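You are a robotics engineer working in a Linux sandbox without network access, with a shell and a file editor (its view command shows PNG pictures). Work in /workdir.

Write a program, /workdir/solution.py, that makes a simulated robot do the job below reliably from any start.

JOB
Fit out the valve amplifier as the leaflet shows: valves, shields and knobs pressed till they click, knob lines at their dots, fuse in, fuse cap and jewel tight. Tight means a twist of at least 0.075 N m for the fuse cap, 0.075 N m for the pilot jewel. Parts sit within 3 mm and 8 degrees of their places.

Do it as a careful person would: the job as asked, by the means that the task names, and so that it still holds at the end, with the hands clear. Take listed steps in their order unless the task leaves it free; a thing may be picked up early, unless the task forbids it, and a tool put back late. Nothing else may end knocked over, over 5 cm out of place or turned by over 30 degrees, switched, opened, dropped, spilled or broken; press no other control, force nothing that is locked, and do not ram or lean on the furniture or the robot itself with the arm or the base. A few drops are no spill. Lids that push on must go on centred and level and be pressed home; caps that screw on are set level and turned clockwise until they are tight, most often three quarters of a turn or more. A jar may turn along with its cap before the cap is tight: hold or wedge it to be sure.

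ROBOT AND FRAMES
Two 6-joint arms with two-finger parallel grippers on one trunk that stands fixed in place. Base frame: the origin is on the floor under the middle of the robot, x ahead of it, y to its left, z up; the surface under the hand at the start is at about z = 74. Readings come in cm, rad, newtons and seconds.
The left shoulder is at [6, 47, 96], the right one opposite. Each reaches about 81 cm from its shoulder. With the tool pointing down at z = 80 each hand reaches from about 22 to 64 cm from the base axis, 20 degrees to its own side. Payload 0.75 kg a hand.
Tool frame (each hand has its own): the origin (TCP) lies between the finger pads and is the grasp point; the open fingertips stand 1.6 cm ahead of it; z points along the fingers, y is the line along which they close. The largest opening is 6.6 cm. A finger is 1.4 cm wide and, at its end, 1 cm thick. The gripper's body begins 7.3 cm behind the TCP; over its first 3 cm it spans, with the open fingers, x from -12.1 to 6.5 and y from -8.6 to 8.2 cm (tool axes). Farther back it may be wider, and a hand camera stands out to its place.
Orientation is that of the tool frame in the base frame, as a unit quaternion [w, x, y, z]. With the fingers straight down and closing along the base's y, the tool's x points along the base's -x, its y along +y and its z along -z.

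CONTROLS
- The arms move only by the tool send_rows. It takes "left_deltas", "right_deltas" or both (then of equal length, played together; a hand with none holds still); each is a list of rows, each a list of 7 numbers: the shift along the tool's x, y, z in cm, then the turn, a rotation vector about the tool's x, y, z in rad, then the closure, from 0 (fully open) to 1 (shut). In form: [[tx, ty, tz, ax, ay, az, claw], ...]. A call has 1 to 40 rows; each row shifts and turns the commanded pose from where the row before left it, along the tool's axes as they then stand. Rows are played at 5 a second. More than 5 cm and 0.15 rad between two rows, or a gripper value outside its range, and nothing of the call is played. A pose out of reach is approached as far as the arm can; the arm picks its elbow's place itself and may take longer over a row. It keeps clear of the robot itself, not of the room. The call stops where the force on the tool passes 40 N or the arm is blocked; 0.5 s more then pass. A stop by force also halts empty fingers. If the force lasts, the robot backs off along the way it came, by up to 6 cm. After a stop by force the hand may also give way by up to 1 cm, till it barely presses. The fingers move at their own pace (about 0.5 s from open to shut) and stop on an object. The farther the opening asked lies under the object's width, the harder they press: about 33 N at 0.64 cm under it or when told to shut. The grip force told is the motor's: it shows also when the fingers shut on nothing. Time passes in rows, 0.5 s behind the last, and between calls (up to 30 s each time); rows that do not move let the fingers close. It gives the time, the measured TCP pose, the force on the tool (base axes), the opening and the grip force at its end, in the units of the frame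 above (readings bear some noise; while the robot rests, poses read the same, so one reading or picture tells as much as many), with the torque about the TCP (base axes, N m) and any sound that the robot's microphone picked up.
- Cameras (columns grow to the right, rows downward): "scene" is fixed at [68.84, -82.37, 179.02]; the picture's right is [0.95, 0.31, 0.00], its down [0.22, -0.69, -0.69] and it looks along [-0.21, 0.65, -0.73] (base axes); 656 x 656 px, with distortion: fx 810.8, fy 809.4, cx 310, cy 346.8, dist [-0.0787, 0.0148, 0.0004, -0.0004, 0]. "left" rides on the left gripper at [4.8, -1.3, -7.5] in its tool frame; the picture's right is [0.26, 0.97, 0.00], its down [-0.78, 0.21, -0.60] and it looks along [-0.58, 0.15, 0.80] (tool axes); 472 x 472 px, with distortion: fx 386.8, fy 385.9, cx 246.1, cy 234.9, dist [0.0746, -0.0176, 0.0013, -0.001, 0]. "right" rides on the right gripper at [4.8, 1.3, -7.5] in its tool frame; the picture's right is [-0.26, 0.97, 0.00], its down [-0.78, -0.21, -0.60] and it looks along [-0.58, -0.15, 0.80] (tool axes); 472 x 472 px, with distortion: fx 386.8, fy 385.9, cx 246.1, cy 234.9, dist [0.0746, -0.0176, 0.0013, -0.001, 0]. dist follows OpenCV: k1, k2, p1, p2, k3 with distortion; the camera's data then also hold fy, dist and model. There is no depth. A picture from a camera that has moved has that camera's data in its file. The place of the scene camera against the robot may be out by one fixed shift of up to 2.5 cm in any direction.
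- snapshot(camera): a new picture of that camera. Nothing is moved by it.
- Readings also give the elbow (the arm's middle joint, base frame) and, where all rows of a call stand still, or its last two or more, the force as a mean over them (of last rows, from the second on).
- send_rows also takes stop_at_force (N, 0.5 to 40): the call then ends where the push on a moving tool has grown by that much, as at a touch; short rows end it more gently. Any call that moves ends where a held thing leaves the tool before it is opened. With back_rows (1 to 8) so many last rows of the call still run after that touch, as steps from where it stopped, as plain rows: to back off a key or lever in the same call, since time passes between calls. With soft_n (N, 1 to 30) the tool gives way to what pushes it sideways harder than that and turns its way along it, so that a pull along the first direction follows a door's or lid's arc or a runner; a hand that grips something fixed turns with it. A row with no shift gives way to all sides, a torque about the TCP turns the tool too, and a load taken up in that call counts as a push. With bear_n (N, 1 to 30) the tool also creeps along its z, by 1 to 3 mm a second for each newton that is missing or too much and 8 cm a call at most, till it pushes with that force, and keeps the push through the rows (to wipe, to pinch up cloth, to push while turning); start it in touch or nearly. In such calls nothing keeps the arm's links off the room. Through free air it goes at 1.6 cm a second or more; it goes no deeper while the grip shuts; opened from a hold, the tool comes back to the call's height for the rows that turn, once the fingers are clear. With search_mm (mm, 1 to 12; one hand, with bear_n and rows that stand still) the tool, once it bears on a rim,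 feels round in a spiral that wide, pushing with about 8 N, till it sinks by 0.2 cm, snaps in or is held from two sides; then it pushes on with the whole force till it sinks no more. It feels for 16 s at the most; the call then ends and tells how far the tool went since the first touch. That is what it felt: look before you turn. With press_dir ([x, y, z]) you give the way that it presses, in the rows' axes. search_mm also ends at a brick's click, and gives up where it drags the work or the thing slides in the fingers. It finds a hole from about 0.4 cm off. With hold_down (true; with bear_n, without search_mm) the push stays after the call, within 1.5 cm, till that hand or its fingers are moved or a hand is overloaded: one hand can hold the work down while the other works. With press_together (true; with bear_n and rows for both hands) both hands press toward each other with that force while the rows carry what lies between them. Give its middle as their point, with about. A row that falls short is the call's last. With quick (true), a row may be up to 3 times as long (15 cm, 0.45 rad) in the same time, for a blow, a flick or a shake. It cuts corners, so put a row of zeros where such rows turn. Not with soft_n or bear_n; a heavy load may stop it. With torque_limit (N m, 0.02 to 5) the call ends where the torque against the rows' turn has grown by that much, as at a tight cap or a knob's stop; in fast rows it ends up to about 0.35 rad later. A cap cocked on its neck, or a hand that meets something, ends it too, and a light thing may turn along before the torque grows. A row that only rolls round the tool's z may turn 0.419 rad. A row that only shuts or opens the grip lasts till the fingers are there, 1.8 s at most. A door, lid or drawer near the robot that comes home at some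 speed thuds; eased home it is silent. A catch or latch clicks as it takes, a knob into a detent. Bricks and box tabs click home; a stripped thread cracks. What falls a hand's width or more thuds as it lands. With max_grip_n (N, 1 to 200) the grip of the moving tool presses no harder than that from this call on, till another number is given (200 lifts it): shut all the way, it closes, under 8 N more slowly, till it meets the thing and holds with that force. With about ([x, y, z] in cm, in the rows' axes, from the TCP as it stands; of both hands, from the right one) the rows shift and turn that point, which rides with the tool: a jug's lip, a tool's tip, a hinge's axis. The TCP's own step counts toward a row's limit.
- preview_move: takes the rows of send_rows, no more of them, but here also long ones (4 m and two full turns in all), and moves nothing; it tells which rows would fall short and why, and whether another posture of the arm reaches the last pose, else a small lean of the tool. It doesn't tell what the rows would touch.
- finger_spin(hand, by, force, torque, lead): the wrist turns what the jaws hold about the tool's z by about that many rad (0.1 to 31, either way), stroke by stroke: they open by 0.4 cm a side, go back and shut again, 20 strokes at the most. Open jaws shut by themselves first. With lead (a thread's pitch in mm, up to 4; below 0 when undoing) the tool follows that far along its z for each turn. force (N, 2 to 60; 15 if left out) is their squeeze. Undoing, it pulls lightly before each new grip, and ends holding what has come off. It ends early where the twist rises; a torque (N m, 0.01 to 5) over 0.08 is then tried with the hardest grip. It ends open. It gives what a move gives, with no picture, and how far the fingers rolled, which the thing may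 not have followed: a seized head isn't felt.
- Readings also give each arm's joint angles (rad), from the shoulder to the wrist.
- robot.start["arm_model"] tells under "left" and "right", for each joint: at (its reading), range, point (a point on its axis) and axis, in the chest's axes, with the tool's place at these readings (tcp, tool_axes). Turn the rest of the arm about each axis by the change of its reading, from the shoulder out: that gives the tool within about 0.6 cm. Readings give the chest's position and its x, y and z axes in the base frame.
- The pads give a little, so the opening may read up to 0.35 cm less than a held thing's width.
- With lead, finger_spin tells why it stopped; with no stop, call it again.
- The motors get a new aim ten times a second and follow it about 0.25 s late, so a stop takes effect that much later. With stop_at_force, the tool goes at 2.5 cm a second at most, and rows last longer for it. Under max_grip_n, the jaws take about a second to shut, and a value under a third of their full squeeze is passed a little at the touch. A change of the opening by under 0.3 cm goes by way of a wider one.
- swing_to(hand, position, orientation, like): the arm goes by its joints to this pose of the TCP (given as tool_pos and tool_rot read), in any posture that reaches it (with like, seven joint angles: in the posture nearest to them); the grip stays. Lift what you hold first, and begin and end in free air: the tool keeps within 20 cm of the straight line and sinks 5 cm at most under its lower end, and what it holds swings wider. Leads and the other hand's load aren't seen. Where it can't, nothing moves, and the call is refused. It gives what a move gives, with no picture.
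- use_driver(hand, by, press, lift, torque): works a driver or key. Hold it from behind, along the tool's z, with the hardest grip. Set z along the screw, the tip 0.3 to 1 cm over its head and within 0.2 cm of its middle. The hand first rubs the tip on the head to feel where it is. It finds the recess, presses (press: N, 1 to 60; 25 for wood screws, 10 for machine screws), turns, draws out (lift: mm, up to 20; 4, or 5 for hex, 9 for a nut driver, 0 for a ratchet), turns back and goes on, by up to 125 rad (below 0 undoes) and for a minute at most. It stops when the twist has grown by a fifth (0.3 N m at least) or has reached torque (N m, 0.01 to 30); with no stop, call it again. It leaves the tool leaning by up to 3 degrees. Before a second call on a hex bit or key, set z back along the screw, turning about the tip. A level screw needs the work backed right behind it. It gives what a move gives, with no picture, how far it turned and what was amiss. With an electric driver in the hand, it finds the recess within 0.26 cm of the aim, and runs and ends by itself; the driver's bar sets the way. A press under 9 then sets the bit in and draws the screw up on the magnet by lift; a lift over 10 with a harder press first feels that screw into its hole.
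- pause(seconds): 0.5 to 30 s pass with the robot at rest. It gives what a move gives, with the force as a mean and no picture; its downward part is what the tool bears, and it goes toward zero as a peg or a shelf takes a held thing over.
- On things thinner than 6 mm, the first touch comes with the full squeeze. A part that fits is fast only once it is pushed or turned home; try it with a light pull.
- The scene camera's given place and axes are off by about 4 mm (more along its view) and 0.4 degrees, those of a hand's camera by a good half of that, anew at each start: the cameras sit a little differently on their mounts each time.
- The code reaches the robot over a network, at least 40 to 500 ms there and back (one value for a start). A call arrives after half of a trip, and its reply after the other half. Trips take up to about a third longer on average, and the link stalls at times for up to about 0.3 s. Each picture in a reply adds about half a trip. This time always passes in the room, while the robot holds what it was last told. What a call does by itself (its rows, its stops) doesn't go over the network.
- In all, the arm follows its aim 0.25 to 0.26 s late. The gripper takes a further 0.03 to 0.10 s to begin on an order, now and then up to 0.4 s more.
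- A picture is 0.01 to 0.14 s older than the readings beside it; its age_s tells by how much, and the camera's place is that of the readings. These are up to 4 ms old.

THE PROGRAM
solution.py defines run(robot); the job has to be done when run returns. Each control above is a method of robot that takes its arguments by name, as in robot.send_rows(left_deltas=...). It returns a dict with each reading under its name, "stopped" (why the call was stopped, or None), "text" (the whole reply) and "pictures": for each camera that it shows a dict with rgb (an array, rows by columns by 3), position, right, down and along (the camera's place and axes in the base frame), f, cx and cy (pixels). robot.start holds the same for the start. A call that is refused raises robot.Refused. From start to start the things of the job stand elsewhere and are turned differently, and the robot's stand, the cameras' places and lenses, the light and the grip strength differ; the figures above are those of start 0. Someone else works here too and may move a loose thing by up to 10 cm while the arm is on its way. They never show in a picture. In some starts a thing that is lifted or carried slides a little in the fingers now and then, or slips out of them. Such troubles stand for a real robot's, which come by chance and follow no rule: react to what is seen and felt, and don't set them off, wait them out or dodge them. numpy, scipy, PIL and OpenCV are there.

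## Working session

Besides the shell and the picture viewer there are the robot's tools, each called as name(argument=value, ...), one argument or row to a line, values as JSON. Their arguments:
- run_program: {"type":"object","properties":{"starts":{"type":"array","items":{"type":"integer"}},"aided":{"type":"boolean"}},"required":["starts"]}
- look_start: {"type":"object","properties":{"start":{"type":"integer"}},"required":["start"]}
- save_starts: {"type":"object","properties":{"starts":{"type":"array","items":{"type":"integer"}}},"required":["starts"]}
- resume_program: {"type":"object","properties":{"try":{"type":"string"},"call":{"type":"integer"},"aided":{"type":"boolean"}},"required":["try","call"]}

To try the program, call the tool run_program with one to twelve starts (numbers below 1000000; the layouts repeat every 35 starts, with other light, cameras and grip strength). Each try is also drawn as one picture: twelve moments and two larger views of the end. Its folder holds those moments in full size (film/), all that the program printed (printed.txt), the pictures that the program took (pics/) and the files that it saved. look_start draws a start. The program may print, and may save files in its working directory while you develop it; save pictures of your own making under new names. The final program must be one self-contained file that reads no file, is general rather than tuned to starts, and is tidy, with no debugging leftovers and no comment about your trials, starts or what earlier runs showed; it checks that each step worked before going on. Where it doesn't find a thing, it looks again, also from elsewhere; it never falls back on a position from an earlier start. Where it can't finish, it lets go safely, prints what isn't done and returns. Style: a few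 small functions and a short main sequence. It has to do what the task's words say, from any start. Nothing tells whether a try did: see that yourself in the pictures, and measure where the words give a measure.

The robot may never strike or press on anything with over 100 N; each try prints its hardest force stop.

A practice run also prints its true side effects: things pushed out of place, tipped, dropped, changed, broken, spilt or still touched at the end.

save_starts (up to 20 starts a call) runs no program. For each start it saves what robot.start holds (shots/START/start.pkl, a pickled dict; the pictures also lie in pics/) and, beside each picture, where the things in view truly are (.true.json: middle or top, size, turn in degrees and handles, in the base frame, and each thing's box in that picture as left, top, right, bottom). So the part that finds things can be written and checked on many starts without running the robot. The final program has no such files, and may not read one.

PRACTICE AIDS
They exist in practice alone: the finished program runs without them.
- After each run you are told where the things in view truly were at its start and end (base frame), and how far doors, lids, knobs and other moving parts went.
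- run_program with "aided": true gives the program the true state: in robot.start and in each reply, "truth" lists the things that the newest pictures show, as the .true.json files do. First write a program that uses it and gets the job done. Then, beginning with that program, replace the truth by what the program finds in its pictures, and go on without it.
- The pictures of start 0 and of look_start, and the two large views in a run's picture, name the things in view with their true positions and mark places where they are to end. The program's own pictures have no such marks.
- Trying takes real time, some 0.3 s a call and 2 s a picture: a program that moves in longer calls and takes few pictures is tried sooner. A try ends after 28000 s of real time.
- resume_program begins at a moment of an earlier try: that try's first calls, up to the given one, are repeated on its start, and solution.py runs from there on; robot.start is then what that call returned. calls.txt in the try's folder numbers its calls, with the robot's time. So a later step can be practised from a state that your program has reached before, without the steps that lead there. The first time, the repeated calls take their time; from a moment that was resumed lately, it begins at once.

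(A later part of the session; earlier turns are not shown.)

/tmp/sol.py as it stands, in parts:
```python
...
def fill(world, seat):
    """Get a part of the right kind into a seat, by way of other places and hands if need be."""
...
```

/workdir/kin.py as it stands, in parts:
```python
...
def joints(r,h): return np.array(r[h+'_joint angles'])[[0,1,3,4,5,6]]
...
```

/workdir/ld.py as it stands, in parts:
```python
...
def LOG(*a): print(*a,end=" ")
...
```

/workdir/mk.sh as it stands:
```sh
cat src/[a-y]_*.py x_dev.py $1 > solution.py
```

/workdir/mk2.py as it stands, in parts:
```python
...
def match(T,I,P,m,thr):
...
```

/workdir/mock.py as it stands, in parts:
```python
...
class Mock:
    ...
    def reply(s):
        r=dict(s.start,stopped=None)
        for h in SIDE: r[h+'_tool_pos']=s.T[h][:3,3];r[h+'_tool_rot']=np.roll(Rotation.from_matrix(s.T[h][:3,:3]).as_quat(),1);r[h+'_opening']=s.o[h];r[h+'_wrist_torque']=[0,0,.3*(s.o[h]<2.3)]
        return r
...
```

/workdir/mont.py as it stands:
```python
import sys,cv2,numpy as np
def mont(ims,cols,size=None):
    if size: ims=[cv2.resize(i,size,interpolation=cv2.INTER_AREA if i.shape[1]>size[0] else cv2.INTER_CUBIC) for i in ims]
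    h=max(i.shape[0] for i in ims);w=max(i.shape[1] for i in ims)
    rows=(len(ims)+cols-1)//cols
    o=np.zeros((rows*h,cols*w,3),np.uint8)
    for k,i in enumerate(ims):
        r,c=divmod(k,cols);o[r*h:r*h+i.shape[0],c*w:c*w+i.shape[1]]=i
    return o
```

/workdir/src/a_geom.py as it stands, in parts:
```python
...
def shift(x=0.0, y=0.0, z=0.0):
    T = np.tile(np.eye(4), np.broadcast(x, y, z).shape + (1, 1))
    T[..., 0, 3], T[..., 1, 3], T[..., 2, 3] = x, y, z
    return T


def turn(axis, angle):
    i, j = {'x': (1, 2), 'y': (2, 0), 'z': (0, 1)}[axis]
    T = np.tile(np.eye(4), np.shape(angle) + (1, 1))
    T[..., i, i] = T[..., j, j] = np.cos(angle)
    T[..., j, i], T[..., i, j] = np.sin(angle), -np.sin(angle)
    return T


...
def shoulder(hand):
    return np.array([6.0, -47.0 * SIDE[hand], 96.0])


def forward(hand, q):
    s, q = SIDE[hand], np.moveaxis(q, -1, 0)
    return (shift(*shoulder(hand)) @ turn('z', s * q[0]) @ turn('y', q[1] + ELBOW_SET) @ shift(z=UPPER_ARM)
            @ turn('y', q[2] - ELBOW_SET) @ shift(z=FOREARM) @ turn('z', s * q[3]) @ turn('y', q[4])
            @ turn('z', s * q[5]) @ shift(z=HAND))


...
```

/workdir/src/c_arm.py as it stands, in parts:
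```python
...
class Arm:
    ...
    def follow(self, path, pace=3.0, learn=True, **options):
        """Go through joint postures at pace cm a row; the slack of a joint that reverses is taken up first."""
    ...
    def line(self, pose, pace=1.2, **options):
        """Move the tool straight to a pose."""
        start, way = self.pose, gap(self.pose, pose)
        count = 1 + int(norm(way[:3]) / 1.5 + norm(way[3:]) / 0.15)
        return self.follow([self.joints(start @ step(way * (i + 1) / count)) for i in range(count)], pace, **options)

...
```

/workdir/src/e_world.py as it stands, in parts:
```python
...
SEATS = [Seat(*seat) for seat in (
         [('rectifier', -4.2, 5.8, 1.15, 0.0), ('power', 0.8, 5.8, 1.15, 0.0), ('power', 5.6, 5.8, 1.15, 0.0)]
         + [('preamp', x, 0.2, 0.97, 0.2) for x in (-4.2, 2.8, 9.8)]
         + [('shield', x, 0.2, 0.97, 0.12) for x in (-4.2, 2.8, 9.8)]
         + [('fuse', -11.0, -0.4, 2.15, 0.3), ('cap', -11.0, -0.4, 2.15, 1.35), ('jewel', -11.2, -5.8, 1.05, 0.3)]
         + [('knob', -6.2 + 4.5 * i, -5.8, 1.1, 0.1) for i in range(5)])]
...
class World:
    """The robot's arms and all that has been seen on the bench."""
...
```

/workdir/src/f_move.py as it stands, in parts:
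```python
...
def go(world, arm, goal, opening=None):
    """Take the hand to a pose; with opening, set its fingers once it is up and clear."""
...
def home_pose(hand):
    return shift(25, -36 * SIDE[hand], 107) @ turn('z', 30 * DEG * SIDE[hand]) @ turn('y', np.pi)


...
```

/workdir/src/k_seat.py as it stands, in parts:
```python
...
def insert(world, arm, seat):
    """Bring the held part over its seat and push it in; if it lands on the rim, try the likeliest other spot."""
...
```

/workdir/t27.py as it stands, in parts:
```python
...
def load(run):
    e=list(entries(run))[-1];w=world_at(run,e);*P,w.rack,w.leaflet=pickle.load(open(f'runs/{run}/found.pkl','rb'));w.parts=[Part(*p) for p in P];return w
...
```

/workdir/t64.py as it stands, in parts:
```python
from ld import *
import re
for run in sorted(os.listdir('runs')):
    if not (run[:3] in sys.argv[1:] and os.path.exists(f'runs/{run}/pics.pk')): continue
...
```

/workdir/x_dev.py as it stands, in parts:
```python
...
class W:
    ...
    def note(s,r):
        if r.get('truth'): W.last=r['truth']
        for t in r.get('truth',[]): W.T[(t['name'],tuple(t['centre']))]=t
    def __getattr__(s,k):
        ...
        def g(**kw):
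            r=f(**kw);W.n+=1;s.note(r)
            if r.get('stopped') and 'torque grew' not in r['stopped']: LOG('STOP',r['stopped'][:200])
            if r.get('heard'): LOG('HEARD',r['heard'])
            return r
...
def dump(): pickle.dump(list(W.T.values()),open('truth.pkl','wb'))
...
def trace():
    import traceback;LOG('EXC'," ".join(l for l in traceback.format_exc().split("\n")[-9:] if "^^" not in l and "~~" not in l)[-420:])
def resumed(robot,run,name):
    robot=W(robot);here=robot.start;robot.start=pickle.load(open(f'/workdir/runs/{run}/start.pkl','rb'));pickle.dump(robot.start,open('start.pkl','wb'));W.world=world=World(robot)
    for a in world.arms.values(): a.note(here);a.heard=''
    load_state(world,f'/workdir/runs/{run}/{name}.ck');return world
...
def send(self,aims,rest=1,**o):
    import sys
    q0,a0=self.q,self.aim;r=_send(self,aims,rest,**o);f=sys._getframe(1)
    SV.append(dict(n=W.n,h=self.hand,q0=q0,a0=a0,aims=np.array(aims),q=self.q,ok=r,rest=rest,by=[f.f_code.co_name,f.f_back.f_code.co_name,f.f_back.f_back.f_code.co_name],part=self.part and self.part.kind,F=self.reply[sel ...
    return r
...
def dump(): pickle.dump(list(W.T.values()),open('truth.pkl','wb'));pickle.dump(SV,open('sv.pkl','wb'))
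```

```bash
cd /workdir; grep CHECKP runs/036_start5/log.txt | head -5; cat > e20.py <<'E'
def run(robot):
    world=resumed(robot,'036_start5','s2')
    try:
        for i,seat in list(enumerate(SEATS))[3:5]:
            LOG('=====',i,seat.kind);fill(world,seat)
    except Exception: trace()
    finally: dump()
E
sh mk.sh e20.py; cat > sv.py <<'E'
from ld import *
run=sys.argv[1];a,b=map(int,sys.argv[2:4])
S=pickle.load(open(glob.glob(f'runs/{run}*/sv.pkl')[0],'rb'))
for e in S:
    if not a<=e['n']<=b: continue
    g=e['goal'] if e['goal'] is not None else e['q'];am=e['aims'][-1] if len(e['aims']) else e['a0']
    f=lambda v:' '.join('%4.0f'%x for x in v*1e3)
    print(e['n'],e['by'][1][:6].ljust(6),e['by'][2][:6].ljust(6),'want',f((g-e['q0'])[[0,1,2,4]].clip(-.999,.999)),'| err',f((e['q']-g)[[0,1,2,4]]),'| lag',f(am-e['q']),'| mm',f((forward(e['h'],e['q'])-forward(e['h'],g))[:3,3]/100),'F',np.round(e['F']).astype(int))
E
```

```text
[48 54s] CHECKPOINT s
[103 66s] CHECKPOINT s0
[158 79s] CHECKPOINT s1
[213 90s] CHECKPOINT s2
[244 96s] CHECKPOINT s3
```

resume_program(
  try="036_start5",
  call=213,
  aided=true,
)

```text
start 5: the program ran to its end; ended at 538 s after 64 calls; force stops 0; side effects: none; picture: runs/041_start5/film.png
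truly, at the start (base frame, cm): amplifier chassis middle [61.0, -13.7, 79.7], turned -47.0 degrees; glass fuse middle [43.1, 7.5, 76.0], turned -45.0 degrees; rectifier valve middle [65.6, 19.3, 75.6], turned -41.0 degrees; power valve middle [53.5, 27.7, 77.9], turned 51.0 degrees; power valve middle [53.3, 17.7, 78.4], turned -45.0 degrees; preamp valve middle [42.6, 14.8, 77.6], turned -45.0 degrees; valve shield middle [42.3, 23.9, 77.1], turned 122.0 degrees; preamp valve middle [46.5, 10.9, 77.6], turned -45.0 degrees; valve shield middle [49.9, 14.3, 78.7], turned -45.0 degrees; preamp valve middle [50.5, 6.9, 77.6], turned -45.0 degrees; valve shield middle [53.9, 10.3, 78.7], turned -45.0 degrees; pointer knob middle [32.4, 4.7, 76.4], turned -45.0 degrees; pointer knob middle [32.9, -4.2, 74.8], turned 168.0 degrees; pointer knob middle [38.9, -7.3, 74.8], turned 176.0 degrees; pointer knob middle [35.8, 8.1, 76.4], turned -45.0 degrees; pointer knob middle [39.7, 4.1, 76.4], turned -45.0 degrees
truly, at the end (base frame, cm): amplifier chassis middle [61.0, -13.7, 79.7], turned -47.0 degrees; glass fuse middle [42.7, 6.6, 76.0], turned -44.0 degrees; rectifier valve middle [62.4, -6.8, 84.5], turned -98.0 degrees; power valve middle [69.0, -13.9, 83.7], turned 21.0 degrees; power valve middle [65.7, -10.3, 83.7], turned -82.0 degrees; preamp valve middle [58.3, -10.5, 82.7], turned -29.0 degrees; valve shield middle [42.3, 23.9, 77.1], turned 122.0 degrees; preamp valve middle [63.0, -15.6, 82.7], turned -76.0 degrees; valve shield middle [49.3, 13.6, 78.7], turned -44.0 degrees; preamp valve middle [50.1, 6.2, 77.6], turned -44.0 degrees; valve shield middle [53.4, 9.7, 78.7], turned -44.0 degrees; pointer knob middle [32.0, 3.7, 76.4], turned -44.0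 degrees; pointer knob middle [32.9, -4.2, 74.8], turned 168.0 degrees; pointer knob middle [38.5, -7.7, 74.8], turned 172.0 degrees; pointer knob middle [35.4, 7.2, 76.4], turned -44.0 degrees; pointer knob middle [39.4, 3.3, 76.4], turned -44.0 degrees
```

```bash
cd /workdir; ls runs | tail -2; python sv.py 041 0 50; python -c "
import pickle,numpy as np
for s in ['s','s0','s1','s2','s3']: print((pickle.load(open(f'runs/036_start5/{s}.ck','rb'))['arms']['right'][0]*1e3).round().tolist())"
```

```text
041_start5
mock_1
1 go     travel want    0  -44 -118  136 | err   -2   -0   -1   10 | lag    3  -19  -25    2   -6    0 | mm   -1   -2   -1 F [-3  0 -8]
2 go     travel want  795  -85  219 -331 | err    6    4    3    9 | lag   -0  -23   -9   17  -13   -5 | mm   -2   -1   -4 F [10 22  0]
3 go     travel want   -6  140   99 -229 | err    1    1   21  -11 | lag   -1   29  -26   41    1  -30 | mm   -1   -3   -6 F [2 4 4]
5 line   pick   want  -11  121 -188   46 | err    2   -3   26   -6 | lag   -1   32  -51   38    4  -28 | mm   -1   -5   -7 F [-10 -17   5]
6 line   settle want   -8   72 -128   33 | err    0   -3   23   -5 | lag   -1   33  -49   29    7  -15 | mm   -1   -4   -6 F [-10 -22   6]
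7 line   settle want   -0    3  -23    5 | err   -2   -1   20   -3 | lag    0   31  -46   24    7  -10 | mm   -0   -5   -7 F [ -9 -17   4]
8 line   settle want    2    1  -20    3 | err   -2   -1   21   -3 | lag    4   31  -47   27    8  -14 | mm    0   -5   -7 F [-3 -7  4]
9 pick   fetch  want    3    1   -0   -6 | err    0    0    0    0 | lag    1   30  -46   31   14  -22 | mm    0    0    0 F [3 8 0]
10 line   pick   want    0  -38    6   28 | err    1   -6   29   -1 | lag   -0  -15  -35   37    6  -25 | mm   -2   -5   -6 F [11 23 -7]
11 go     travel want    0 -158 -121  256 | err    0   -1   23   -5 | lag   -1  -17  -49   23   10  -17 | mm   -1   -3   -8 F [-1 -3 -8]
12 go     travel want -613 -304  528 -149 | err   -2   -6    6   -0 | lag    1  -11  -12   12   -5   -6 | mm   -0   -2    2 F [18 10 -2]
13 go     travel want    2  122   67 -142 | err   -3    4    6    0 | lag    5   26  -12  -11   -5   18 | mm   -1   -1   -3 F [4 2 4]
15 line   settle want    4   13   -4  -15 | err   -3    2   -2    6 | lag    5   26  -24    5  -11    2 | mm    0   -1   -1 F [-13  -7   5]
16 line   settle want    3   -2    2   -6 | err   -4    1   10   -3 | lag    6  -14  -16  -12   -6   20 | mm   -1   -3   -3 F [16  7 -6]
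17 line   settle want    4   -1  -10    3 | err   -4   -0    2    9 | lag    6  -13  -27   -2   -0    6 | mm   -1   -2   -1 F [-3 -2 -6]
18 line   insert want    4    0   -2   -9 | err   -4   -0   -0   -3 | lag    6  -13  -25   -6   -4   12 | mm    2   -2    1 F [ 1  0 -5]
19 line   settle want    4    1    1    2 | err   -3   -1    5    4 | lag    5   28  -11   12   -1  -10 | mm   -1   -3   -2 F [1 1 2]
20 line   settle want    3    1   -5   -4 | err   -4    0    1   -1 | lag    5   26  -26    4   -4    5 | mm    1   -2   -0 F [-13  -8   3]
21 line   settle want    4   -0   -1    1 | err   -3    1   -1    0 | lag    5   25  -25    0    1    6 | mm    1   -2   -0 F [-9 -5  2]
22 insert fetch  want    3    4    2   -4 | err   -2   -1    3    0 | lag    7   27  -14  -11    0   16 | mm    0   -1    0 F [8 4 4]
23 insert fetch  want    2    5   -2   -3 | err   -2   -3    2    1 | lag    7   30  -15   -7    0   12 | mm    0   -1    2 F [1 0 5]
24 insert fetch  want    2    5   -2   -2 | err   -1   -3    3   -4 | lag    7   37  -13  -10    5    8 | mm    0   -1    1 F [ 0 -1  7]
25 insert fetch  want    1    6   -3    2 | err    0   -6    3   -3 | lag    7   40  -12   -1    5   -1 | mm    0   -1    3 F [1 0 8]
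26 insert fetch  want   -0    6   -3    3 | err    1   -5    4   -6 | lag    5   46   -8  -14   12   13 | mm   -0   -1    2 F [4 3 6]
27 insert fetch  want   -1    7   -4    5 | err    2   -7    4   -5 | lag    5   48   -9  -12   11   10 | mm   -0   -1    2 F [2 2 9]
28 insert fetch  want   -2    7   -4    5 | err    1   -5    5   -4 | lag    5   53   -4  -33   15   23 | mm   -1   -1    1 F [ 8  5 11]
29 insert fetch  want   -1    8   -5    3 | err    2   -8    5   -4 | lag    5   56   -4  -25   14   17 | mm   -1   -0    2 F [ 9  6 11]
30 insert fetch  want   -2    8   -5    3 | err    2   -4    4   -2 | lag    5   59    2  -36   16   21 | mm   -1   -1   -0 F [ 5  5 12]
31 insert fetch  want   -2    4   -4    2 | err    2   -4    4   -4 | lag    3   27   -7   -1    3    0 | mm   -1   -1   -0 F [1 0 6]
32 let_go insert want   -1    1    5   -1 | err    0    0    0    0 | lag    3   26  -12   -8    4   10 | mm    0    0    0 F [2 0 3]
33 line   let_go want  -32 -138  138   21 | err   -3    2   -1    4 | lag    3  -15   -5    5   -4    1 | mm    0   -1   -1 F [15  7 -5]
34 go     travel want    0  -70  -34   71 | err    0    1   -6    2 | lag    3  -15  -20   12   -4   -5 | mm    1   -0    1 F [-2  0 -8]
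35 go     travel want  476  262 -540  193 | err    1   -2   17  -11 | lag    1   29  -39   14    8   -4 | mm    0   -2   -4 F [-14 -19  -2]
36 go     travel want   -1  116   77 -195 | err    1   -2   19  -10 | lag   -0   30  -25   22    5  -12 | mm   -1   -4   -5 F [3 5 4]
38 line   pick   want    0  111 -148   29 | err   -0    3   10    4 | lag    0   26  -34   22   -0   -8 | mm   -1   -4   -7 F [-14 -19   4]
39 line   settle want    2   63 -102   22 | err   -1   -6   22   -5 | lag    2   34  -47   21    7  -11 | mm   -1   -4   -4 F [-16 -22   4]
40 line   settle want    1    6  -22    5 | err   -1   -4   24   -7 | lag    3   32  -49   18   12  -11 | mm   -1   -5   -6 F [-16 -21   4]
41 line   settle want    1    4  -24    7 | err   -0   -3   28   -9 | lag    2   32  -54   19   14   -8 | mm   -2   -5   -8 F [-14 -20   3]
42 pick   fetch  want   -0    1   -5    2 | err    0    0    0    0 | lag    2   31  -49   17   12   -4 | mm    0    0    0 F [-15 -22   4]
43 line   pick   want    0  -36    3   33 | err    2    3   23   -9 | lag    0  -18  -29   10   14   -2 | mm   -3   -4  -11 F [15 20 -7]
44 go     travel want   -0 -152 -274  424 | err    1   -7   36  -18 | lag   -0   37  -61   10   27    7 | mm    0   -3   -8 F [-17 -24  -5]
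45 go     travel want -437 -266  479 -244 | err    0   -1    8   -2 | lag    0  -15  -14   -2   -1    9 | mm   -1   -0   -2 F [20 11  1]
46 go     travel want   -0  129  137 -271 | err   -1   -3   16   -8 | lag    1   33  -22    1    5    3 | mm   -2   -2   -3 F [4 2 4]
48 line   settle want    1   22  -28    9 | err   -1   -2    9    7 | lag    2   32  -34   -2    4    6 | mm   -3   -1   -3 F [-17  -9   2]
49 line   settle want    1    2   -9   -7 | err   -0    1    6   -5 | lag    2   29  -32    3    3   -3 | mm   -1   -1   -3 F [-17  -9   2]
50 line   settle want    0   -1   -6    5 | err    0    1   -6   14 | lag    2  -17  -20    3   -7   -3 | mm   -1   -0    0 F [ 5  4 -6]
[[0.0, -13.0, -9.0, -1.0, -7.0, -3.0], [2.0, 15.0, 10.0, 1.0, 0.0, 3.0]]
[[1.0, -19.0, -24.0, -1.0, -3.0, -2.0], [5.0, 26.0, -6.0, 6.0, 7.0, 4.0]]
[[-1.0, -18.0, -26.0, -2.0, -3.0, -2.0], [2.0, 28.0, -6.0, 4.0, 4.0, 10.0]]
[[0.0, -19.0, -26.0, -4.0, -4.0, -2.0], [5.0, 29.0, -5.0, 2.0, 4.0, 8.0]]
[[1.0, -15.0, -23.0, -1.0, -5.0, -1.0], [2.0, 26.0, -6.0, 1.0, 3.0, 7.0]]
```

```bash
cd /workdir; python - <<'E'
s=open('x_dev.py').read()
s=s.replace("            if r.get('heard'):","""            odd=[l[:260] for l in r.get('text','').split('\\n') if l and not l.startswith(('time','left','right','chest','truth','heard','stopped','age','pic','camera','{',' '))]
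            if odd and k!='snapshot' and not r.get('stopped'): LOG('TEXT',k,odd[:3])
            if r.get('heard'):""")
open('x_dev.py','w').write(s)
E
cat > e20.py <<'E'
def run(robot):
    world=resumed(robot,'036_start5','s')
    try:
        for i,seat in list(enumerate(SEATS))[0:1]:
            LOG('=====',i,seat.kind);fill(world,seat)
        arm=world.arms['right'];f=lambda v:' '.join('%4.0f'%x for x in v*1e3)
        T=shift(*shoulder('right')[:2],0)@turn('z',.6)@shift(64,0,97)@turn('y',np.pi-.45)
        for k in range(3):
            go(world,arm,shift(z=4)@T);arm.line(T);LOG('lag',f(arm.aim-arm.q));arm.line(shift(z=2)@T);LOG('lag',f(arm.aim-arm.q))
            A=forward('right',arm.aim);q=arm.q
            r=world.robot.swing_to(hand='right',position=A[:3,3].tolist(),orientation=np.roll(Rotation.from_matrix(A[:3,:3]).as_quat(),1).tolist(),like=arm.reply['right_joint angles'])
            t0=arm.reply['time'];arm.note(r);LOG('swing',r['time']-t0,f(arm.q-q),'lag',f(arm.aim-arm.q))
        LOG(r['text'])
    except Exception: trace()
    finally: dump()
E
sh mk.sh e20.py
```

```text
(no output)
```

resume_program(
  try="036_start5",
  call=48,
  aided=true,
)

```text
start 5: the program ran to its end; ended at 281 s after 86 calls; force stops 0; side effects: none; picture: runs/042_start5/film.png
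truly, at the start (base frame, cm): amplifier chassis middle [61.0, -13.7, 79.7], turned -47.0 degrees; glass fuse middle [43.1, 7.5, 76.0], turned -45.0 degrees; rectifier valve middle [65.6, 19.3, 75.6], turned -41.0 degrees; power valve middle [53.5, 27.7, 77.9], turned 51.0 degrees; power valve middle [53.3, 17.7, 78.4], turned -45.0 degrees; preamp valve middle [42.6, 14.8, 77.6], turned -45.0 degrees; valve shield middle [42.3, 23.9, 77.1], turned 122.0 degrees; preamp valve middle [46.5, 10.9, 77.6], turned -45.0 degrees; valve shield middle [49.9, 14.3, 78.7], turned -45.0 degrees; preamp valve middle [50.5, 6.9, 77.6], turned -45.0 degrees; valve shield middle [53.9, 10.3, 78.7], turned -45.0 degrees; pointer knob middle [32.4, 4.7, 76.4], turned -45.0 degrees; pointer knob middle [32.9, -4.2, 74.8], turned 168.0 degrees; pointer knob middle [38.9, -7.3, 74.8], turned 176.0 degrees; pointer knob middle [35.8, 8.1, 76.4], turned -45.0 degrees; pointer knob middle [39.7, 4.1, 76.4], turned -45.0 degrees
truly, at the end (base frame, cm): amplifier chassis middle [61.0, -13.7, 79.7], turned -47.0 degrees; glass fuse middle [43.1, 7.5, 76.0], turned -45.0 degrees; rectifier valve middle [62.4, -6.6, 84.4], turned -71.0 degrees; power valve middle [53.5, 27.7, 77.9], turned 51.0 degrees; power valve middle [53.3, 17.7, 78.4], turned -45.0 degrees; preamp valve middle [42.6, 14.8, 77.6], turned -45.0 degrees; valve shield middle [42.3, 23.9, 77.1], turned 122.0 degrees; preamp valve middle [46.5, 10.9, 77.6], turned -45.0 degrees; valve shield middle [49.9, 14.3, 78.7], turned -45.0 degrees; preamp valve middle [50.5, 6.9, 77.6], turned -45.0 degrees; valve shield middle [53.9, 10.3, 78.7], turned -45.0 degrees; pointer knob middle [32.4, 4.7, 76.4], turned -45.0 degrees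; pointer knob middle [32.9, -4.2, 74.8], turned 168.0 degrees; pointer knob middle [38.9, -7.3, 74.8], turned 176.0 degrees; pointer knob middle [35.8, 8.1, 76.4], turned -45.0 degrees; pointer knob middle [39.7, 4.1, 76.4], turned -45.0 degrees
the rectifier is no longer where it was; trying again
```

```bash
cd /workdir; grep -v '\]   f' runs/042_start5/log.txt | cut -c1-330 | head -60; python sv.py 042 0 60 | grep ' go  ' 
```

```text
[0 0s] ===== 0 rectifier
[0 3s] route 12.7 l-98/3.9L>r-38/7.6
[4 3s] pic 0 left [63. 24. 89.] [ 0.5  1.   0.8 -0.1  1.1 -1.8] 0 []
[4 3s] sight 0.41 [-0.  0. -0.] e-2,1,1 t90/92
[8 3s] grip 3.06 skew 0 [1. 2. 1.]
[9 3s] down [-24.   4.  -0.] lean 0
[13 4s] pic 1 left [32. 22. 87.] [0.7 0.3 2.3 0.2 0.5 2. ] 0 []
[13 4s] hold 0.24 [ 3. -1.  1.] e-3,-1,3 t89/90 L0
[21 4s] route 7.5 r-38/7.6
[21 5s] route 7.5 r-38/7.6
[26 5s] pic 2 right [29.  9. 79.] [ 1.1  1.   1.1  1.2  0.4 -1.4] 0 []
[26 5s] sight 0.15 [ 2.  4. -0.] e-0,1,-2 t90/91
[26 5s] TROUBLE the rectifier is no longer where it was
[31 5s] pic 3 right [ 50. -26. 101.] [ 0.5  0.6  1.1 -0.   1.3 -0.9] 14 [ 0. -0.  0. -0. -0. -0.]
[31 5s] chassis [-0.   0.1  0. ]
[34 5s] pic 4 left [24. 29. 96.] [ 0.7 -0.   2.2  0.1  0.8 -0. ] 2 [-0.  -0.1  0.   0.2 -0.1  0.2]
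[36 5s] pic 5 left [31.  9. 96.] [ 0.9  0.4  1.7 -0.   1.2  2. ] 0 []
[38 5s] pic 6 left [19. 12. 97.] [1.1 0.3 1.7 0.  1.3 0.8] 0 []
[40 6s] pic 7 left [37. 41. 98.] [ 0.3  0.3  1.8 -0.   1.5 -1. ] 0 []
[40 9s] leads [-0.17 -0.19  0.17]
[40 9s] searched {} [('preamp', 0, 'e-1,-0,1 t0/0'), ('rectifier', np.float64(0.42), 'e-3,-3,0 t90/91')]
[40 18s] route 7.2 r-38/7.6
[40 18s] route 7.2 r-38/7.6
[44 18s] pic 8 right [29.  9. 80.] [ 1.1  1.   1.1  1.2  0.4 -1.4] 0 []
[44 18s] sight 0.36 [2. 1. 0.] e-1,-2,0 t90/91
[49 18s] grip 2.85 skew 0 [ 1. -0.  0.]
[55 19s] pic 9 right [62. -9. 98.] [0.5 0.9 0.8 0.4 0.8 2.6] 4 [ 0.1 -0.   0.4  0.2  0.  -0.2]
[55 19s] hold 0.31 [-1. -0.  0.] e-2,1,1 t1/1 L4
[71 19s] HEARD snap
[72 19s] peck 0 -1,-3,1 snap
[76 19s] lag    5  -46   26   -7  -16    1
[77 19s] lag    3    0    7   -5   -6    5
[78 19s] swing 0.8000000000000114   -0   11    2    0    0    0 lag    3  -11    5   -5   -6    5
[80 19s] lag   -3  -56    7    2  -10   -0
[81 19s] lag   -3   -6  -17    7    1   -5
[82 19s] swing 0.8000000000000114    0    1   -3   -0    2    0 lag   -3   -8  -14    7   -0   -5
[84 19s] lag   -2  -53    4   -1  -10   -2
[85 19s] lag   -1  -12   -5   -1   -9    2
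[86 19s] swing 0.7999999999999545   -0    1   -1    0    0   -0 lag   -1  -13   -4   -1   -9    2
[86 19s] time: 281.4
left_tool_pos: [25.29, 36.84, 107.37]
left_tool_rot: [0.018, 0.282, 0.959, 0.019]
left_contact_force: [0.9, -0.8, 0.8]
left_wrist_torque: [0.01, 0.0, -0.01]
left_opening: 6.55
left_grip_force: 0.1
left_joint angles: [0.527, -0.483, 0.0, 1.988, -0.045, 1.611, -0.049]
left_elbow: [-1.46, 51.49, 125.33]
right_tool_pos: [59.06, -10.58, 98.86]
right_tool_rot: [0.215, -0.263, 0.937, 0.075]
right_contact_force: [-22.2, -14.5, -7.3]
right_wrist_torque: [0.07, -0.21, -0.01]
right_opening: 3.51
right_grip_force: 0.0
right_joint angles: [0.6, 0.808, 0.0, 0.618, 0.005, 1.257, 0.051]
right_elbow: [27.3, -32.22, 112.09]
chest position: [-0.01, -0.01, 96.0]
chest axes: [[1.0, 0.0, 0.0], [0.0, 1.0, 0.0], [0.0, 0.0, 1.0]]
1 go     travel want   -0  -63  -62  124 | err  -10   -6    9   -8 | lag   15  -18  -20  -35   13   33 | mm   -1   -0   -1 F [  0   0 -10]
2 go     travel want  456  999 -999  552 | err   -1    4  -10    8 | lag    4    6   -6  -11    1   -2 | mm    0    1    1 F [-27  16  -4]
3 go     travel want    1   53  240 -295 | err    1    4  -15   11 | lag    2    4   17  -11  -15    1 | mm    1   -1    2 F [ 5 -3  5]
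10 go     travel want   11 -331  260   72 | err   -1   13   -4    2 | lag    4  -47   15  -13    3    4 | mm   -0    1   -7 F [ 25 -14  -2]
11 go     travel want  178 -859  999 -294 | err    0  -22    6   -8 | lag    4  -20    8   -5   -1    8 | mm    0   -1    6 F [10 -8 -2]
12 go     travel want   -0  304   93 -367 | err    5  -14    3   -4 | lag   -2   17    6    1   -0   -9 | mm    0   -2    4 F [ 3 -2  5]
22 go     travel want    0 -183  -75  255 | err   -1   -7    6    5 | lag    0  -17   -9  -13    0   13 | mm   -2    2    1 F [-1  0 -8]
23 go     travel want -122 -463 -221  751 | err  -14  -14    8   -6 | lag   14   -6  -14  -12    8   11 | mm    0    4    1 F [ 2 -2 -5]
24 go     travel want  586  999 -857 -999 | err    2    8  -12    4 | lag   -0    7    3   45  -11  -41 | mm    1    0   -4 F [ -8 -16   4]
25 go     travel want   -2  169   13  -98 | err    2    8   -6   -6 | lag   -2    2    4   24   -3  -21 | mm    0    0   -4 F [ -7 -14   8]
29 go     travel want    0 -179    3   95 | err   -2   23    3    2 | lag   -0  -36   -6   30   -2  -17 | mm    1   -5  -19 F [-2 -3 -6]
30 go     travel want -588 -287    6  863 | err    2    4    2   -3 | lag   -1  -30    8  -10    2    5 | mm   -1    2   -3 F [18 11  0]
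32 go     travel want    3 -999  855  277 | err   -2  -25    9  -10 | lag    3   -4   -0   -2   10    7 | mm   -3    1    3 F [8 5 6]
33 go     travel want  171  463  232 -757 | err   -5   -0   -3    8 | lag    9   16   11   -9  -10   13 | mm   -0    0    1 F [ 2 -2  6]
35 go     travel want  239  379 -540  337 | err    4   -1   -1    1 | lag    2   16  -10    0    5    1 | mm    1    0    1 F [-8 12 -1]
37 go     travel want  142  -52   63  110 | err    3    7    8   -7 | lag    2  -21    1    4   13   -9 | mm   -1    1   -5 F [  7 -13  -3]
39 go     travel want -798   12   28  189 | err   -1    1    6   -2 | lag    2   15   -1  -14   11    4 | mm   -2   -1   -1 F [ 2 -1  4]
41 go     travel want  259 -790  201  128 | err  -15  -14   -1    5 | lag   18   -4    2  -10    6   18 | mm   -0    4    3 F [10 -4  6]
42 go     travel want  584  999 -880 -999 | err   -6   -3    8    2 | lag    6    9  -11   13   -8   -1 | mm    3   -3   -2 F [ -9 -16   4]
43 go     travel want    6  179   -5  -98 | err    0    3   -5    1 | lag    4    4   -2   12   -8   -4 | mm    0    1   -0 F [ -5 -11   7]
51 go     travel want    0 -217   19  147 | err    0    5   -2    3 | lag    0  -42   -7   26    1  -16 | mm    1   -2   -5 F [-2 -3 -7]
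53 go     travel want -598  -92 -146  398 | err    2   -2    0    1 | lag    1   10   -9   -1   -7    1 | mm   -2    2    2 F [-19 -12  -2]
54 go     travel want   -2   21  124 -136 | err    1    2    2    3 | lag   -1    5   10   -4   -9   -4 | mm   -2    1   -2 F [7 2 4]
```

```bash
cd /workdir; awk -F'[][ ]' '$2>=48 && $2<=104' runs/036_start5/log.txt | grep -v '\]   f' | cut -c1-250; head -c 600 runs/036_start5/calls.txt | head -3; sed -n 48,104p runs/036_start5/calls.txt | awk '{printf "%s:%s ",$1,$2} NF>4{print}'; grep -c STOP runs/036*/log.txt; python - <<'E'
import pickle,glob,numpy as np
for r in sorted(glob.glob('runs/036*')):
    o=[]
    for s in ['s']+['s%d'%i for i in range(17)]:
        try: L=pickle.load(open(f'{r}/{s}.ck','rb'))['arms']['right'][0]*1e3
        except Exception: continue
        o.append('%d/%d'%(L[:,1].mean()+12,L[:,2].mean()+2))
    print(r[14:],*o)
E
```

```text
[48 10s] pic 20 left [28. 48. 96.] [ 0.  -0.3  2.5  0.1  0.7 -1. ] 0 []
[48 54s] leads [-0.19 -0.2   0.16]
[48 54s] found {} [('pow', 0.44), ('pow', 0.34), ('pre', 0.3), ('rec', 0.35)]
[48 54s] CHECKPOINT s
[48 54s] ===== 0 rectifier
[48 61s] route 12.7 l-98/3.9L>r-38/7.6
[52 61s] pic 21 left [63. 24. 89.] [ 0.5  1.   0.8 -0.1  1.  -1.8] 0 []
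[52 61s] sight 0.41 [-0.  1. -0.] e-2,1,1 t90/92
[57 61s] grip 3.06 skew 0 [1. 2. 1.]
[58 61s] down [-24.   4.  -0.] lean 0
[62 62s] pic 22 left [32. 22. 87.] [0.7 0.3 2.3 0.2 0.5 2. ] 0 []
[62 62s] hold 0.24 [ 1. -0. -0.] e-3,-2,2 t90/91 L0
[70 63s] route 7.5 r-38/7.6
[70 64s] route 7.5 r-38/7.6
[75 65s] pic 23 right [29.  8. 80.] [ 1.1  1.   1.1  1.2  0.4 -1.4] 0 []
[75 65s] sight 0.18 [ 2.  3. -0.] e-0,1,-2 t90/91
[80 65s] grip 2.83 skew 0 [ 3.  0. -1.]
[86 65s] pic 24 right [61. -9. 99.] [ 0.7  0.8  0.9 -0.2  0.7 -2.8] 4 [ 0.1  0.   0.1 -0.   0.1 -0.4]
[86 65s] hold 0.38 [-0. -3. -1.] e-1,1,2 t2/2 L4
[100 66s] HEARD snap
[101 66s] peck 0 -2,-1,3 snap
[103 66s] CHECKPOINT s0
[103 66s] ===== 1 power
[103 77s] route 7.5 l0/6.2>r45/4.2
1 2.5 s send_rows
2 4.1 s send_rows
3 4.2 s snapshot
48:114.2 49:145.6 50:149.2 51:152.2 52:152.3 53:154.0 54:155.2 55:156.4 56:157.6 57:158.8 58:160.3 59:163.7 60:170.9 61:173.9 62:174.0 63:175.5 64:176.5 65:177.5 66:178.5 67:179.5 68:180.5 69:181.5 70:183.7 71:187.8 72:192.2 73:196.4 74:199.2 75:199.3 76:201.1 77:202.5 78:203.5 79:204.7 80:205.9 81:207.7 82:211.0 83:219.7 84:220.9 85:222.9 86:222.9 87:224.4 88:225.4 89:226.6 90:227.9 91:229.1 92:230.2 93:231.4 94:232.4 95:233.7 96:234.6 97:235.6 98:236.6 99:237.6 100:238.6 101:239.6 102:240.8 103:242.8 104:260.3 runs/036_start1/log.txt:11
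runs/036_start11/log.txt:0
runs/036_start14/log.txt:3
runs/036_start16/log.txt:2
runs/036_start20/log.txt:0
runs/036_start24/log.txt:0
runs/036_start28/log.txt:6
runs/036_start29/log.txt:3
runs/036_start33/log.txt:8
runs/036_start4/log.txt:1
runs/036_start5/log.txt:0
runs/036_start7/log.txt:0
1 6/0 8/1 5/5 -7/8 4/4 3/5 -7/12 10/-3 6/1 1/-1 12/-9 -4/-2 -4/7 1/7 -1/9 -2/7 -6/12 -10/11
11 11/0 11/0 -6/5 -4/3 -1/-4 0/-5 0/-9 4/-9 -4/-4 -1/-1 6/-1 3/-11 5/-8 7/-13 6/-12 1/-8 -7/5 -3/0
14 5/8 -10/10 -15/9 -15/11 -8/8 -15/11 -11/7 -4/8 -7/8 -10/7 -13/11 9/-3 6/3 0/6 0/6 -3/2 2/-5 -3/-6
16 8/0 -4/4 -7/4 1/-6 -1/-3 -5/4 -4/6 -7/6 -5/12 -13/12 -13/12 -15/13
20 6/0 -6/3 -2/0 1/-7 2/-9 3/-9 6/-11 5/-7 7/-10 4/-11 -1/2 7/-3 0/13 -15/13 -19/13 -20/13 -21/13
24 10/0 -16/0 -20/8 -20/6 -16/1 -17/5 -16/-1 -10/-7 -17/-1 -17/-1 -12/-8 -16/-8 -13/-11 -20/-7
28 13/-6 -5/8 -13/13 -8/10 -4/8 -7/9 -11/12 -12/13 1/8 -9/11 -7/12 7/0
29 11/-1 -1/1 -4/6 -10/5 -5/10 -12/9 -14/11 -8/6 -7/3 -17/9 -7/8 -14/12 -8/13 -7/13 -4/12 -4/13 -8/13 6/-1
33 6/2 -4/4 -2/3 -5/8 -4/12 2/3 2/-4 4/-4 1/-1 2/-5 6/-4 17/-3 2/10 3/9 0/8 2/7 5/2 2/-3
4 9/-1 -2/-13 -6/-9 0/-11 -3/-12 2/-4
5 13/2 15/-12 16/-13 17/-13 17/-12 19/-13 21/-8 21/-13 21/-13
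7 5/5
```

```bash
cd /workdir; cat > e19.py <<'E'
def run(robot):
    robot=W(robot);W.world=world=World(robot)
    f=lambda v:' '.join('%3.0f'%x for x in v*1e3)
    try:
        hand='right';arm=world.arms[hand]
        ref=np.array([.7,.55,1.0,0,1.3,0]);d=np.array([.03,.08,.06,.05,.05,.05])
        def sync():
            A=forward(hand,arm.aim)
            arm.note(robot.swing_to(hand=hand,position=A[:3,3].tolist(),orientation=np.roll(Rotation.from_matrix(A[:3,:3]).as_quat(),1).tolist(),like=np.insert(arm.aim,2,0).tolist()))
        def test(tag,*qs):
            t=arm.reply['time'];arm.send([np.array(q) for q in qs]);l=arm.aim-arm.q;t=arm.reply['time']-t
            arm.send([ref-d,ref]);LOG(tag,'t%.1f'%t,'there',f(l),'| back',f(arm.aim-arm.q));sync()
        arm.send([ref]);sync();test('none',ref);test('none',ref)
        for b in (.35,.25,.18,.12,.05): test('bend %.2f'%b,[.7,.8,.196+b,0,1.3,0])
        for b in (1.15,1.2,1.24): test('q1 %.2f'%b,[1.2,b,.5,0,.5,0])
        for b in (2.1,2.17,2.22): test('q4 %.2f'%b,[.7,.3,.9,0,b,0])
        for b in (2.9,3.03,3.1): test('q5 %.2f'%b,[.7,.5,1.,0,1.3,b])
        for b in (.3,.15,.05): test('sing %.2f'%b,[.7,.3,1.6,-.8,b,.8],[.7,.3,1.6,.8,b,-.8])
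    except Exception: trace()
    finally: dump()
E
sh mk.sh e19.py
```

```text
(no output)
```

run_program(
  starts=[5],
  aided=true,
)

```text
start 5: the program ran to its end; ended at 46 s after 32 calls; force stops 0; side effects: none; picture: runs/043_start5/film.png
truly, at the start (base frame, cm): amplifier chassis middle [61.0, -13.7, 79.7], turned -47.0 degrees; glass fuse middle [43.1, 7.5, 76.0], turned -45.0 degrees; rectifier valve middle [65.6, 19.3, 75.6], turned -41.0 degrees; power valve middle [53.5, 27.7, 77.9], turned 51.0 degrees; power valve middle [53.3, 17.7, 78.4], turned -45.0 degrees; preamp valve middle [42.6, 14.8, 77.6], turned -45.0 degrees; valve shield middle [42.3, 23.9, 77.1], turned 122.0 degrees; preamp valve middle [46.5, 10.9, 77.6], turned -45.0 degrees; valve shield middle [49.9, 14.3, 78.7], turned -45.0 degrees; preamp valve middle [50.5, 6.9, 77.6], turned -45.0 degrees; valve shield middle [53.9, 10.3, 78.7], turned -45.0 degrees; pointer knob middle [32.4, 4.7, 76.4], turned -45.0 degrees; pointer knob middle [32.9, -4.2, 74.8], turned 168.0 degrees; pointer knob middle [38.9, -7.3, 74.8], turned 176.0 degrees; pointer knob middle [35.8, 8.1, 76.4], turned -45.0 degrees; pointer knob middle [39.7, 4.1, 76.4], turned -45.0 degrees
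truly, at the end (base frame, cm): amplifier chassis middle [61.0, -13.7, 79.7], turned -47.0 degrees; glass fuse middle [43.1, 7.5, 76.0], turned -45.0 degrees; rectifier valve middle [65.6, 19.3, 75.6], turned -41.0 degrees; power valve middle [53.5, 27.7, 77.9], turned 51.0 degrees; power valve middle [53.3, 17.7, 78.4], turned -45.0 degrees; preamp valve middle [42.6, 14.8, 77.6], turned -45.0 degrees; valve shield middle [42.3, 23.9, 77.1], turned 122.0 degrees; preamp valve middle [46.5, 10.9, 77.6], turned -45.0 degrees; valve shield middle [49.9, 14.3, 78.7], turned -45.0 degrees; preamp valve middle [50.5, 6.9, 77.6], turned -45.0 degrees; valve shield middle [53.9, 10.3, 78.7], turned -45.0 degrees; pointer knob middle [32.4, 4.7, 76.4], turned -45.0 degrees; pointer knob middle [32.9, -4.2, 74.8], turned 168.0 degrees; pointer knob middle [38.9, -7.3, 74.8], turned 176.0 degrees; pointer knob middle [35.8, 8.1, 76.4], turned -45.0 degrees; pointer knob middle [39.7, 4.1, 76.4], turned -45.0 degrees
```

```bash
cd /workdir; cat runs/043_start5/log.txt | cut -d' ' -f3-
```

```text
none t1.0 there  -3  -8 -10   2  -3  -5 | back   5   8 -21  -2  14   6
none t1.0 there   2  -5 -18  -1   5   3 | back   0 -11  14   7  -7  -2
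bend 0.35 t1.4 there   0 -21   4   2  -8  -1 | back   0  -9   1   1  -2   6
bend 0.25 t1.4 there   1  -1 -31  -1  11   4 | back   2   4 -17   1   9   6
bend 0.18 t1.6 there   2  -4 -22   1   3   3 | back   2  12 -31   6  15   2
bend 0.12 t1.6 there   0  17 -65  -0  24   0 | back   6  -2  -9  -0   4   7
bend 0.05 t1.9 there   1  18 -67   3  27  -0 | back  -0 -10  10   5  -3  -2
q1 1.15 t2.0 there 184 192 -173  -1 -281   2 | back -188 -485 722  32  78  34
q1 1.20 t2.5 there 139 177 -172   4 -203  -4 | back -209 -533 739  29 110  31
q1 1.24 t3.0 there   2  21 -64   4  30   1 | back -405 -596 401  10 676   1
```

```bash
cd /workdir; python - <<'E'
s=open('e19.py').read()
s=s.replace("arm.send([ref]);sync();","world.arms['left'].follow([world.arms['left'].joints(home_pose('left'))],4.0);arm.send([ref]);sync();")
s=s.replace("        for b in (.35,.25,.18,.12,.05): test('bend %.2f'%b,[.7,.8,.196+b,0,1.3,0])\n","")
s=s.replace("[1.2,b,.5,0,.5,0]","[.9,b,.5,0,.3,0]").replace("(1.15,1.2,1.24)","(1.15,1.2,1.27)").replace("(2.1,2.17,2.22)","(2.1,2.17,2.27)").replace("(2.9,3.03,3.1)","(2.9,3.03,3.12)")
s=s.replace("arm.send([ref-d,ref]);","tx=arm.reply['text'];keys=[k for k in arm.reply if k[:4] not in('left','righ','ches')];arm.send([ref-d]);arm.send([ref-d*k for k in (.6,.3,.12,.04,0)]);LOG(keys,[l[:300] for l in tx.split('\\n') if not re.match(r'\\w+(_\\w+| \\w+)*: [\\[\\d-]',l)]);").replace("def run(","import re\ndef run(")
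open('e19.py','w').write(s)
E
sh mk.sh e19.py
```

```text
(no output)
```

run_program(
  starts=[5],
  aided=true,
)

```text
start 5: the program ran to its end; ended at 124 s after 59 calls; force stops 0; side effects: none; picture: runs/044_start5/film.png
truly, at the start (base frame, cm): amplifier chassis middle [61.0, -13.7, 79.7], turned -47.0 degrees; glass fuse middle [43.1, 7.5, 76.0], turned -45.0 degrees; rectifier valve middle [65.6, 19.3, 75.6], turned -41.0 degrees; power valve middle [53.5, 27.7, 77.9], turned 51.0 degrees; power valve middle [53.3, 17.7, 78.4], turned -45.0 degrees; preamp valve middle [42.6, 14.8, 77.6], turned -45.0 degrees; valve shield middle [42.3, 23.9, 77.1], turned 122.0 degrees; preamp valve middle [46.5, 10.9, 77.6], turned -45.0 degrees; valve shield middle [49.9, 14.3, 78.7], turned -45.0 degrees; preamp valve middle [50.5, 6.9, 77.6], turned -45.0 degrees; valve shield middle [53.9, 10.3, 78.7], turned -45.0 degrees; pointer knob middle [32.4, 4.7, 76.4], turned -45.0 degrees; pointer knob middle [32.9, -4.2, 74.8], turned 168.0 degrees; pointer knob middle [38.9, -7.3, 74.8], turned 176.0 degrees; pointer knob middle [35.8, 8.1, 76.4], turned -45.0 degrees; pointer knob middle [39.7, 4.1, 76.4], turned -45.0 degrees
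truly, at the end (base frame, cm): amplifier chassis middle [61.0, -13.7, 79.7], turned -47.0 degrees; glass fuse middle [43.1, 7.5, 76.0], turned -45.0 degrees; rectifier valve middle [65.6, 19.3, 75.6], turned -41.0 degrees; power valve middle [53.5, 27.7, 77.9], turned 51.0 degrees; power valve middle [53.3, 17.7, 78.4], turned -45.0 degrees; preamp valve middle [42.6, 14.8, 77.6], turned -45.0 degrees; valve shield middle [42.3, 23.9, 77.1], turned 122.0 degrees; preamp valve middle [46.5, 10.9, 77.6], turned -45.0 degrees; valve shield middle [49.9, 14.3, 78.7], turned -45.0 degrees; preamp valve middle [50.5, 6.9, 77.6], turned -45.0 degrees; valve shield middle [53.9, 10.3, 78.7], turned -45.0 degrees; pointer knob middle [32.4, 4.7, 76.4], turned -45.0 degrees; pointer knob middle [32.9, -4.2, 74.8], turned 168.0 degrees; pointer knob middle [38.9, -7.3, 74.8], turned 176.0 degrees; pointer knob middle [35.8, 8.1, 76.4], turned -45.0 degrees; pointer knob middle [39.7, 4.1, 76.4], turned -45.0 degrees
```

```bash
cd /workdir; cat runs/044_start5/log.txt | cut -d' ' -f3- | sed "s/'time', 'stopped', 'text', 'pictures'//" | cut -c1-420
```

```text
['stopped', 'text', 'time', 'truth', 'pictures'] ["right joints allow a turn about the tool's z of: [2.967, -2.967]"]
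none t1.0 there  -2  -5  -9  -0   1  -3 | back   2  -8   1   4  -3   5
['stopped', 'text', 'time', 'truth', 'pictures'] ["right joints allow a turn about the tool's z of: [2.967, -2.967]"]
none t1.0 there   3  -7  -2   1  -2   6 | back   4  -9   0  -1  -6   9
['stopped', 'text', 'time', 'truth', 'pictures'] ["right joints allow a turn about the tool's z of: [2.967, -2.967]"]
q1 1.15 t2.4 there   0   8 -53  18  12 -16 | back   3  -0 -10   2   6   2
['stopped', 'text', 'time', 'truth', 'pictures'] ["right joints allow a turn about the tool's z of: [2.967, -2.967]"]
q1 1.20 t2.6 there   2 -24   9   6 -16  -9 | back   4  -7   2   1  -1   1
['stopped', 'text', 'time', 'truth', 'pictures'] ['right hand out of reach, approached as far as the arm can: row 9 (row 9: joint 2 at its end (1 is at the shoulder); short by 1.0 cm and 0.035 rad)', "right joints allow a turn about the tool's z of: [2.967, -2.967]"]
q1 1.27 t2.4 there  10  48 -77  13 -26 -18 | back   8 -28  82   6 -86   4
['stopped', 'text', 'time', 'truth', 'pictures'] ["right joints allow a turn about the tool's z of: [2.967, -2.967]"]
q4 2.10 t2.0 there   1 -27 -32  -0  12  -1 | back   1  -6  -0   6   5  -0
['stopped', 'text', 'time', 'truth', 'pictures'] ["right joints allow a turn about the tool's z of: [2.967, -2.967]"]
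q4 2.17 t2.2 there   0 -43  -9  -2   7  -2 | back   3  -6 -10   0   4   8
['stopped', 'text', 'time', 'truth', 'pictures'] ['right hand out of reach, approached as far as the arm can: row 7 (row 7: joint 5 at its end (1 is at the shoulder); short by 2.0 cm and 0.052 rad)', "right joints allow a turn about the tool's z of: [2.967, -2.967]"]
q4 2.27 t2.0 there  -1 -50 -28  -1  84  -3 | back   3 -53  55   4  43   2
['stopped', 'text', 'time', 'truth', 'pictures'] ["right joints allow a turn about the tool's z of: [0.175, -5.934]"]
q5 2.90 t5.3 there   1 -48  -5   2  -2   3 | back   2  -5   0   1   0   6
['stopped', 'text', 'time', 'truth', 'pictures'] ["right joints allow a turn about the tool's z of: [0.0, -5.934]"]
q5 3.03 t5.6 there  -0 -43  -3   2  -3   7 | back   2  -3  -2   6   1   2
['stopped', 'text', 'time', 'truth', 'pictures'] ['right hand out of reach, approached as far as the arm can: row 25 (row 25: joint 6 at its end (1 is at the shoulder); short by 0.1 cm and 0.052 rad)', "right joints allow a turn about the tool's z of: [0.0, -6.109]"]
q5 3.12 t5.6 there   1 -46 -10  -2   1  66 | back   3  -3 -10   2   6  54
['stopped', 'text', 'time', 'truth', 'pictures'] ["right joints allow a turn about the tool's z of: [3.84, -2.269]"]
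sing 0.30 t3.4 there   0 -43   0  17  -1 -13 | back  -0  -4  -3   6   3   4
['stopped', 'text', 'time', 'truth', 'pictures'] ["right joints allow a turn about the tool's z of: [3.84, -2.269]"]
sing 0.15 t3.3 there  -0 -40  -6 -49   4  55 | back   2  -6   2   1  -3  -1
['stopped', 'text', 'time', 'truth', 'pictures'] ["right hand out of reach, approached as far as the arm can: row 11 (row 11: the arm can't take that pose from this posture; short by 1.1 cm and 0.052 rad)", "right joints allow a turn about the tool's z of: [2.967, -4.014]"]
sing 0.05 t2.8 there   1 -44  -0 1457   7 -1458 | back -36  35 -371 -95 1036  44
```

```bash
cd /workdir; cat > t65.py <<'E'
from ld import *
D=[]
for f in sorted(glob.glob('runs/037*/sv.pkl')+glob.glob('runs/042*/sv.pkl')):
  for e in pickle.load(open(f,'rb')):
    if e['goal'] is None or e['by'][0]!='follow' or not e['rest'] or e['by'][2] in('pick',): continue
    a=e['aims'];prev=a[-2] if len(a)>1 else e['a0']
    D.append((f[5:16].strip('/')+e['h'][0],e['q'],a[-1]-e['q'],e['q']-e['q0'],a[-1]-prev,e['by'][1]))
names=sorted({d[0] for d in D});Q,L,M,V=(np.array([d[i] for d in D]) for i in range(1,5));N=np.array([names.index(d[0]) for d in D])
s1,s2=np.sin(Q[:,1]+.196),np.sin(Q[:,1]+Q[:,2]);s3=-forward('right',Q)[:,2,2];s3=np.sqrt(1-s3**2)
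for j in range(6):
  for sg in (-1,1):
    k=(M[:,j]*sg>.006)&(V[:,j]*sg>0)&(Q[:,2]>.6)&((Q[:,4]>.5)|(j not in(3,5)))
    X=np.c_[np.ones(len(Q)),s1-.7,s2-.9,abs(V[:,j]).clip(max=.05)*20][k];y=L[k,j]*1e3
    c=np.linalg.lstsq(X,y,rcond=None)[0];r=y-X@c
    print(j,sg,k.sum(),'mean %.1f sd %.1f'%(y.mean(),y.std()),'coef',c.round(1),'res %.1f'%r.std(),'by start',np.array([r[N[k]==i].mean() for i in range(len(names))]).round(0))
print(names)
E
python t65.py 2>/dev/null
```

```text
0 -1 83 mean 0.5 sd 8.4 coef [-2.5 -5.4 13.5  3.6] res 8.1 by start [26. -1. -1. -4. -2. -2.  4. -1.]
0 1 108 mean 9.3 sd 17.5 coef [10.3 11.4 25.5  7.3] res 16.7 by start [ 30.  -3.  -9.  -7.  -9.  -4.  -0. -14.]
1 -1 132 mean -21.8 sd 14.2 coef [-33.3 -30.5   4.7   6.2] res 9.7 by start [33.  3. -4.  1. -2. -5. -2. -9.]
1 1 249 mean 19.0 sd 22.1 coef [  9.  -20.5  63.9  17.2] res 21.6 by start [ 46.  -2.  -8.  -4. -11. -12.  -1. -13.]
2 -1 254 mean -9.1 sd 22.1 coef [ -6.7  -7.4  18.4 -11.9] res 21.9 by start [-10.  -2.   1.  -1.   7.   3.  -1.  13.]
2 1 241 mean 8.8 sd 13.7 coef [8.6 5.7 8.9 3. ] res 13.5 by start [11. -4. -3. -2. -2.  0. -1. -1.]
3 -1 132 mean -4.6 sd 9.3 coef [-4.3  1.1 59.7 -9.2] res 8.4 by start [ 1. -2. -1.  4. -1.  1. -4. -1.]
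3 1 142 mean 1.6 sd 14.2 coef [-3.  -2.1 73.7  3.1] res 13.7 by start [17. -8. -6.  3. -5. -1. -1. -7.]
4 -1 331 mean -15.2 sd 24.0 coef [ -9.8  -2.4 -34.3 -14.2] res 23.4 by start [-47.   6.  12.   9.  11.   8.   7.  10.]
4 1 207 mean -2.3 sd 16.2 coef [ -3.2   3.5 -42.    8.9] res 15.9 by start [-40.   2.   6.   2.   6.   3.   8.  -2.]
5 -1 149 mean -4.6 sd 15.6 coef [  0.    6.2 -78.4   0.2] res 15.2 by start [-20.   6.   3.  -3.   6.   3.   5.   6.]
5 1 144 mean 2.0 sd 10.3 coef [  0.8  -1.9 -44.8   9.4] res 9.5 by start [-1.  2. -1. -4.  2.  2. -0.  1.]
['037_start29l', '037_start29r', '037_start5l', '037_start5r', '037_start7l', '037_start7r', '042_start5l', '042_start5r']
```

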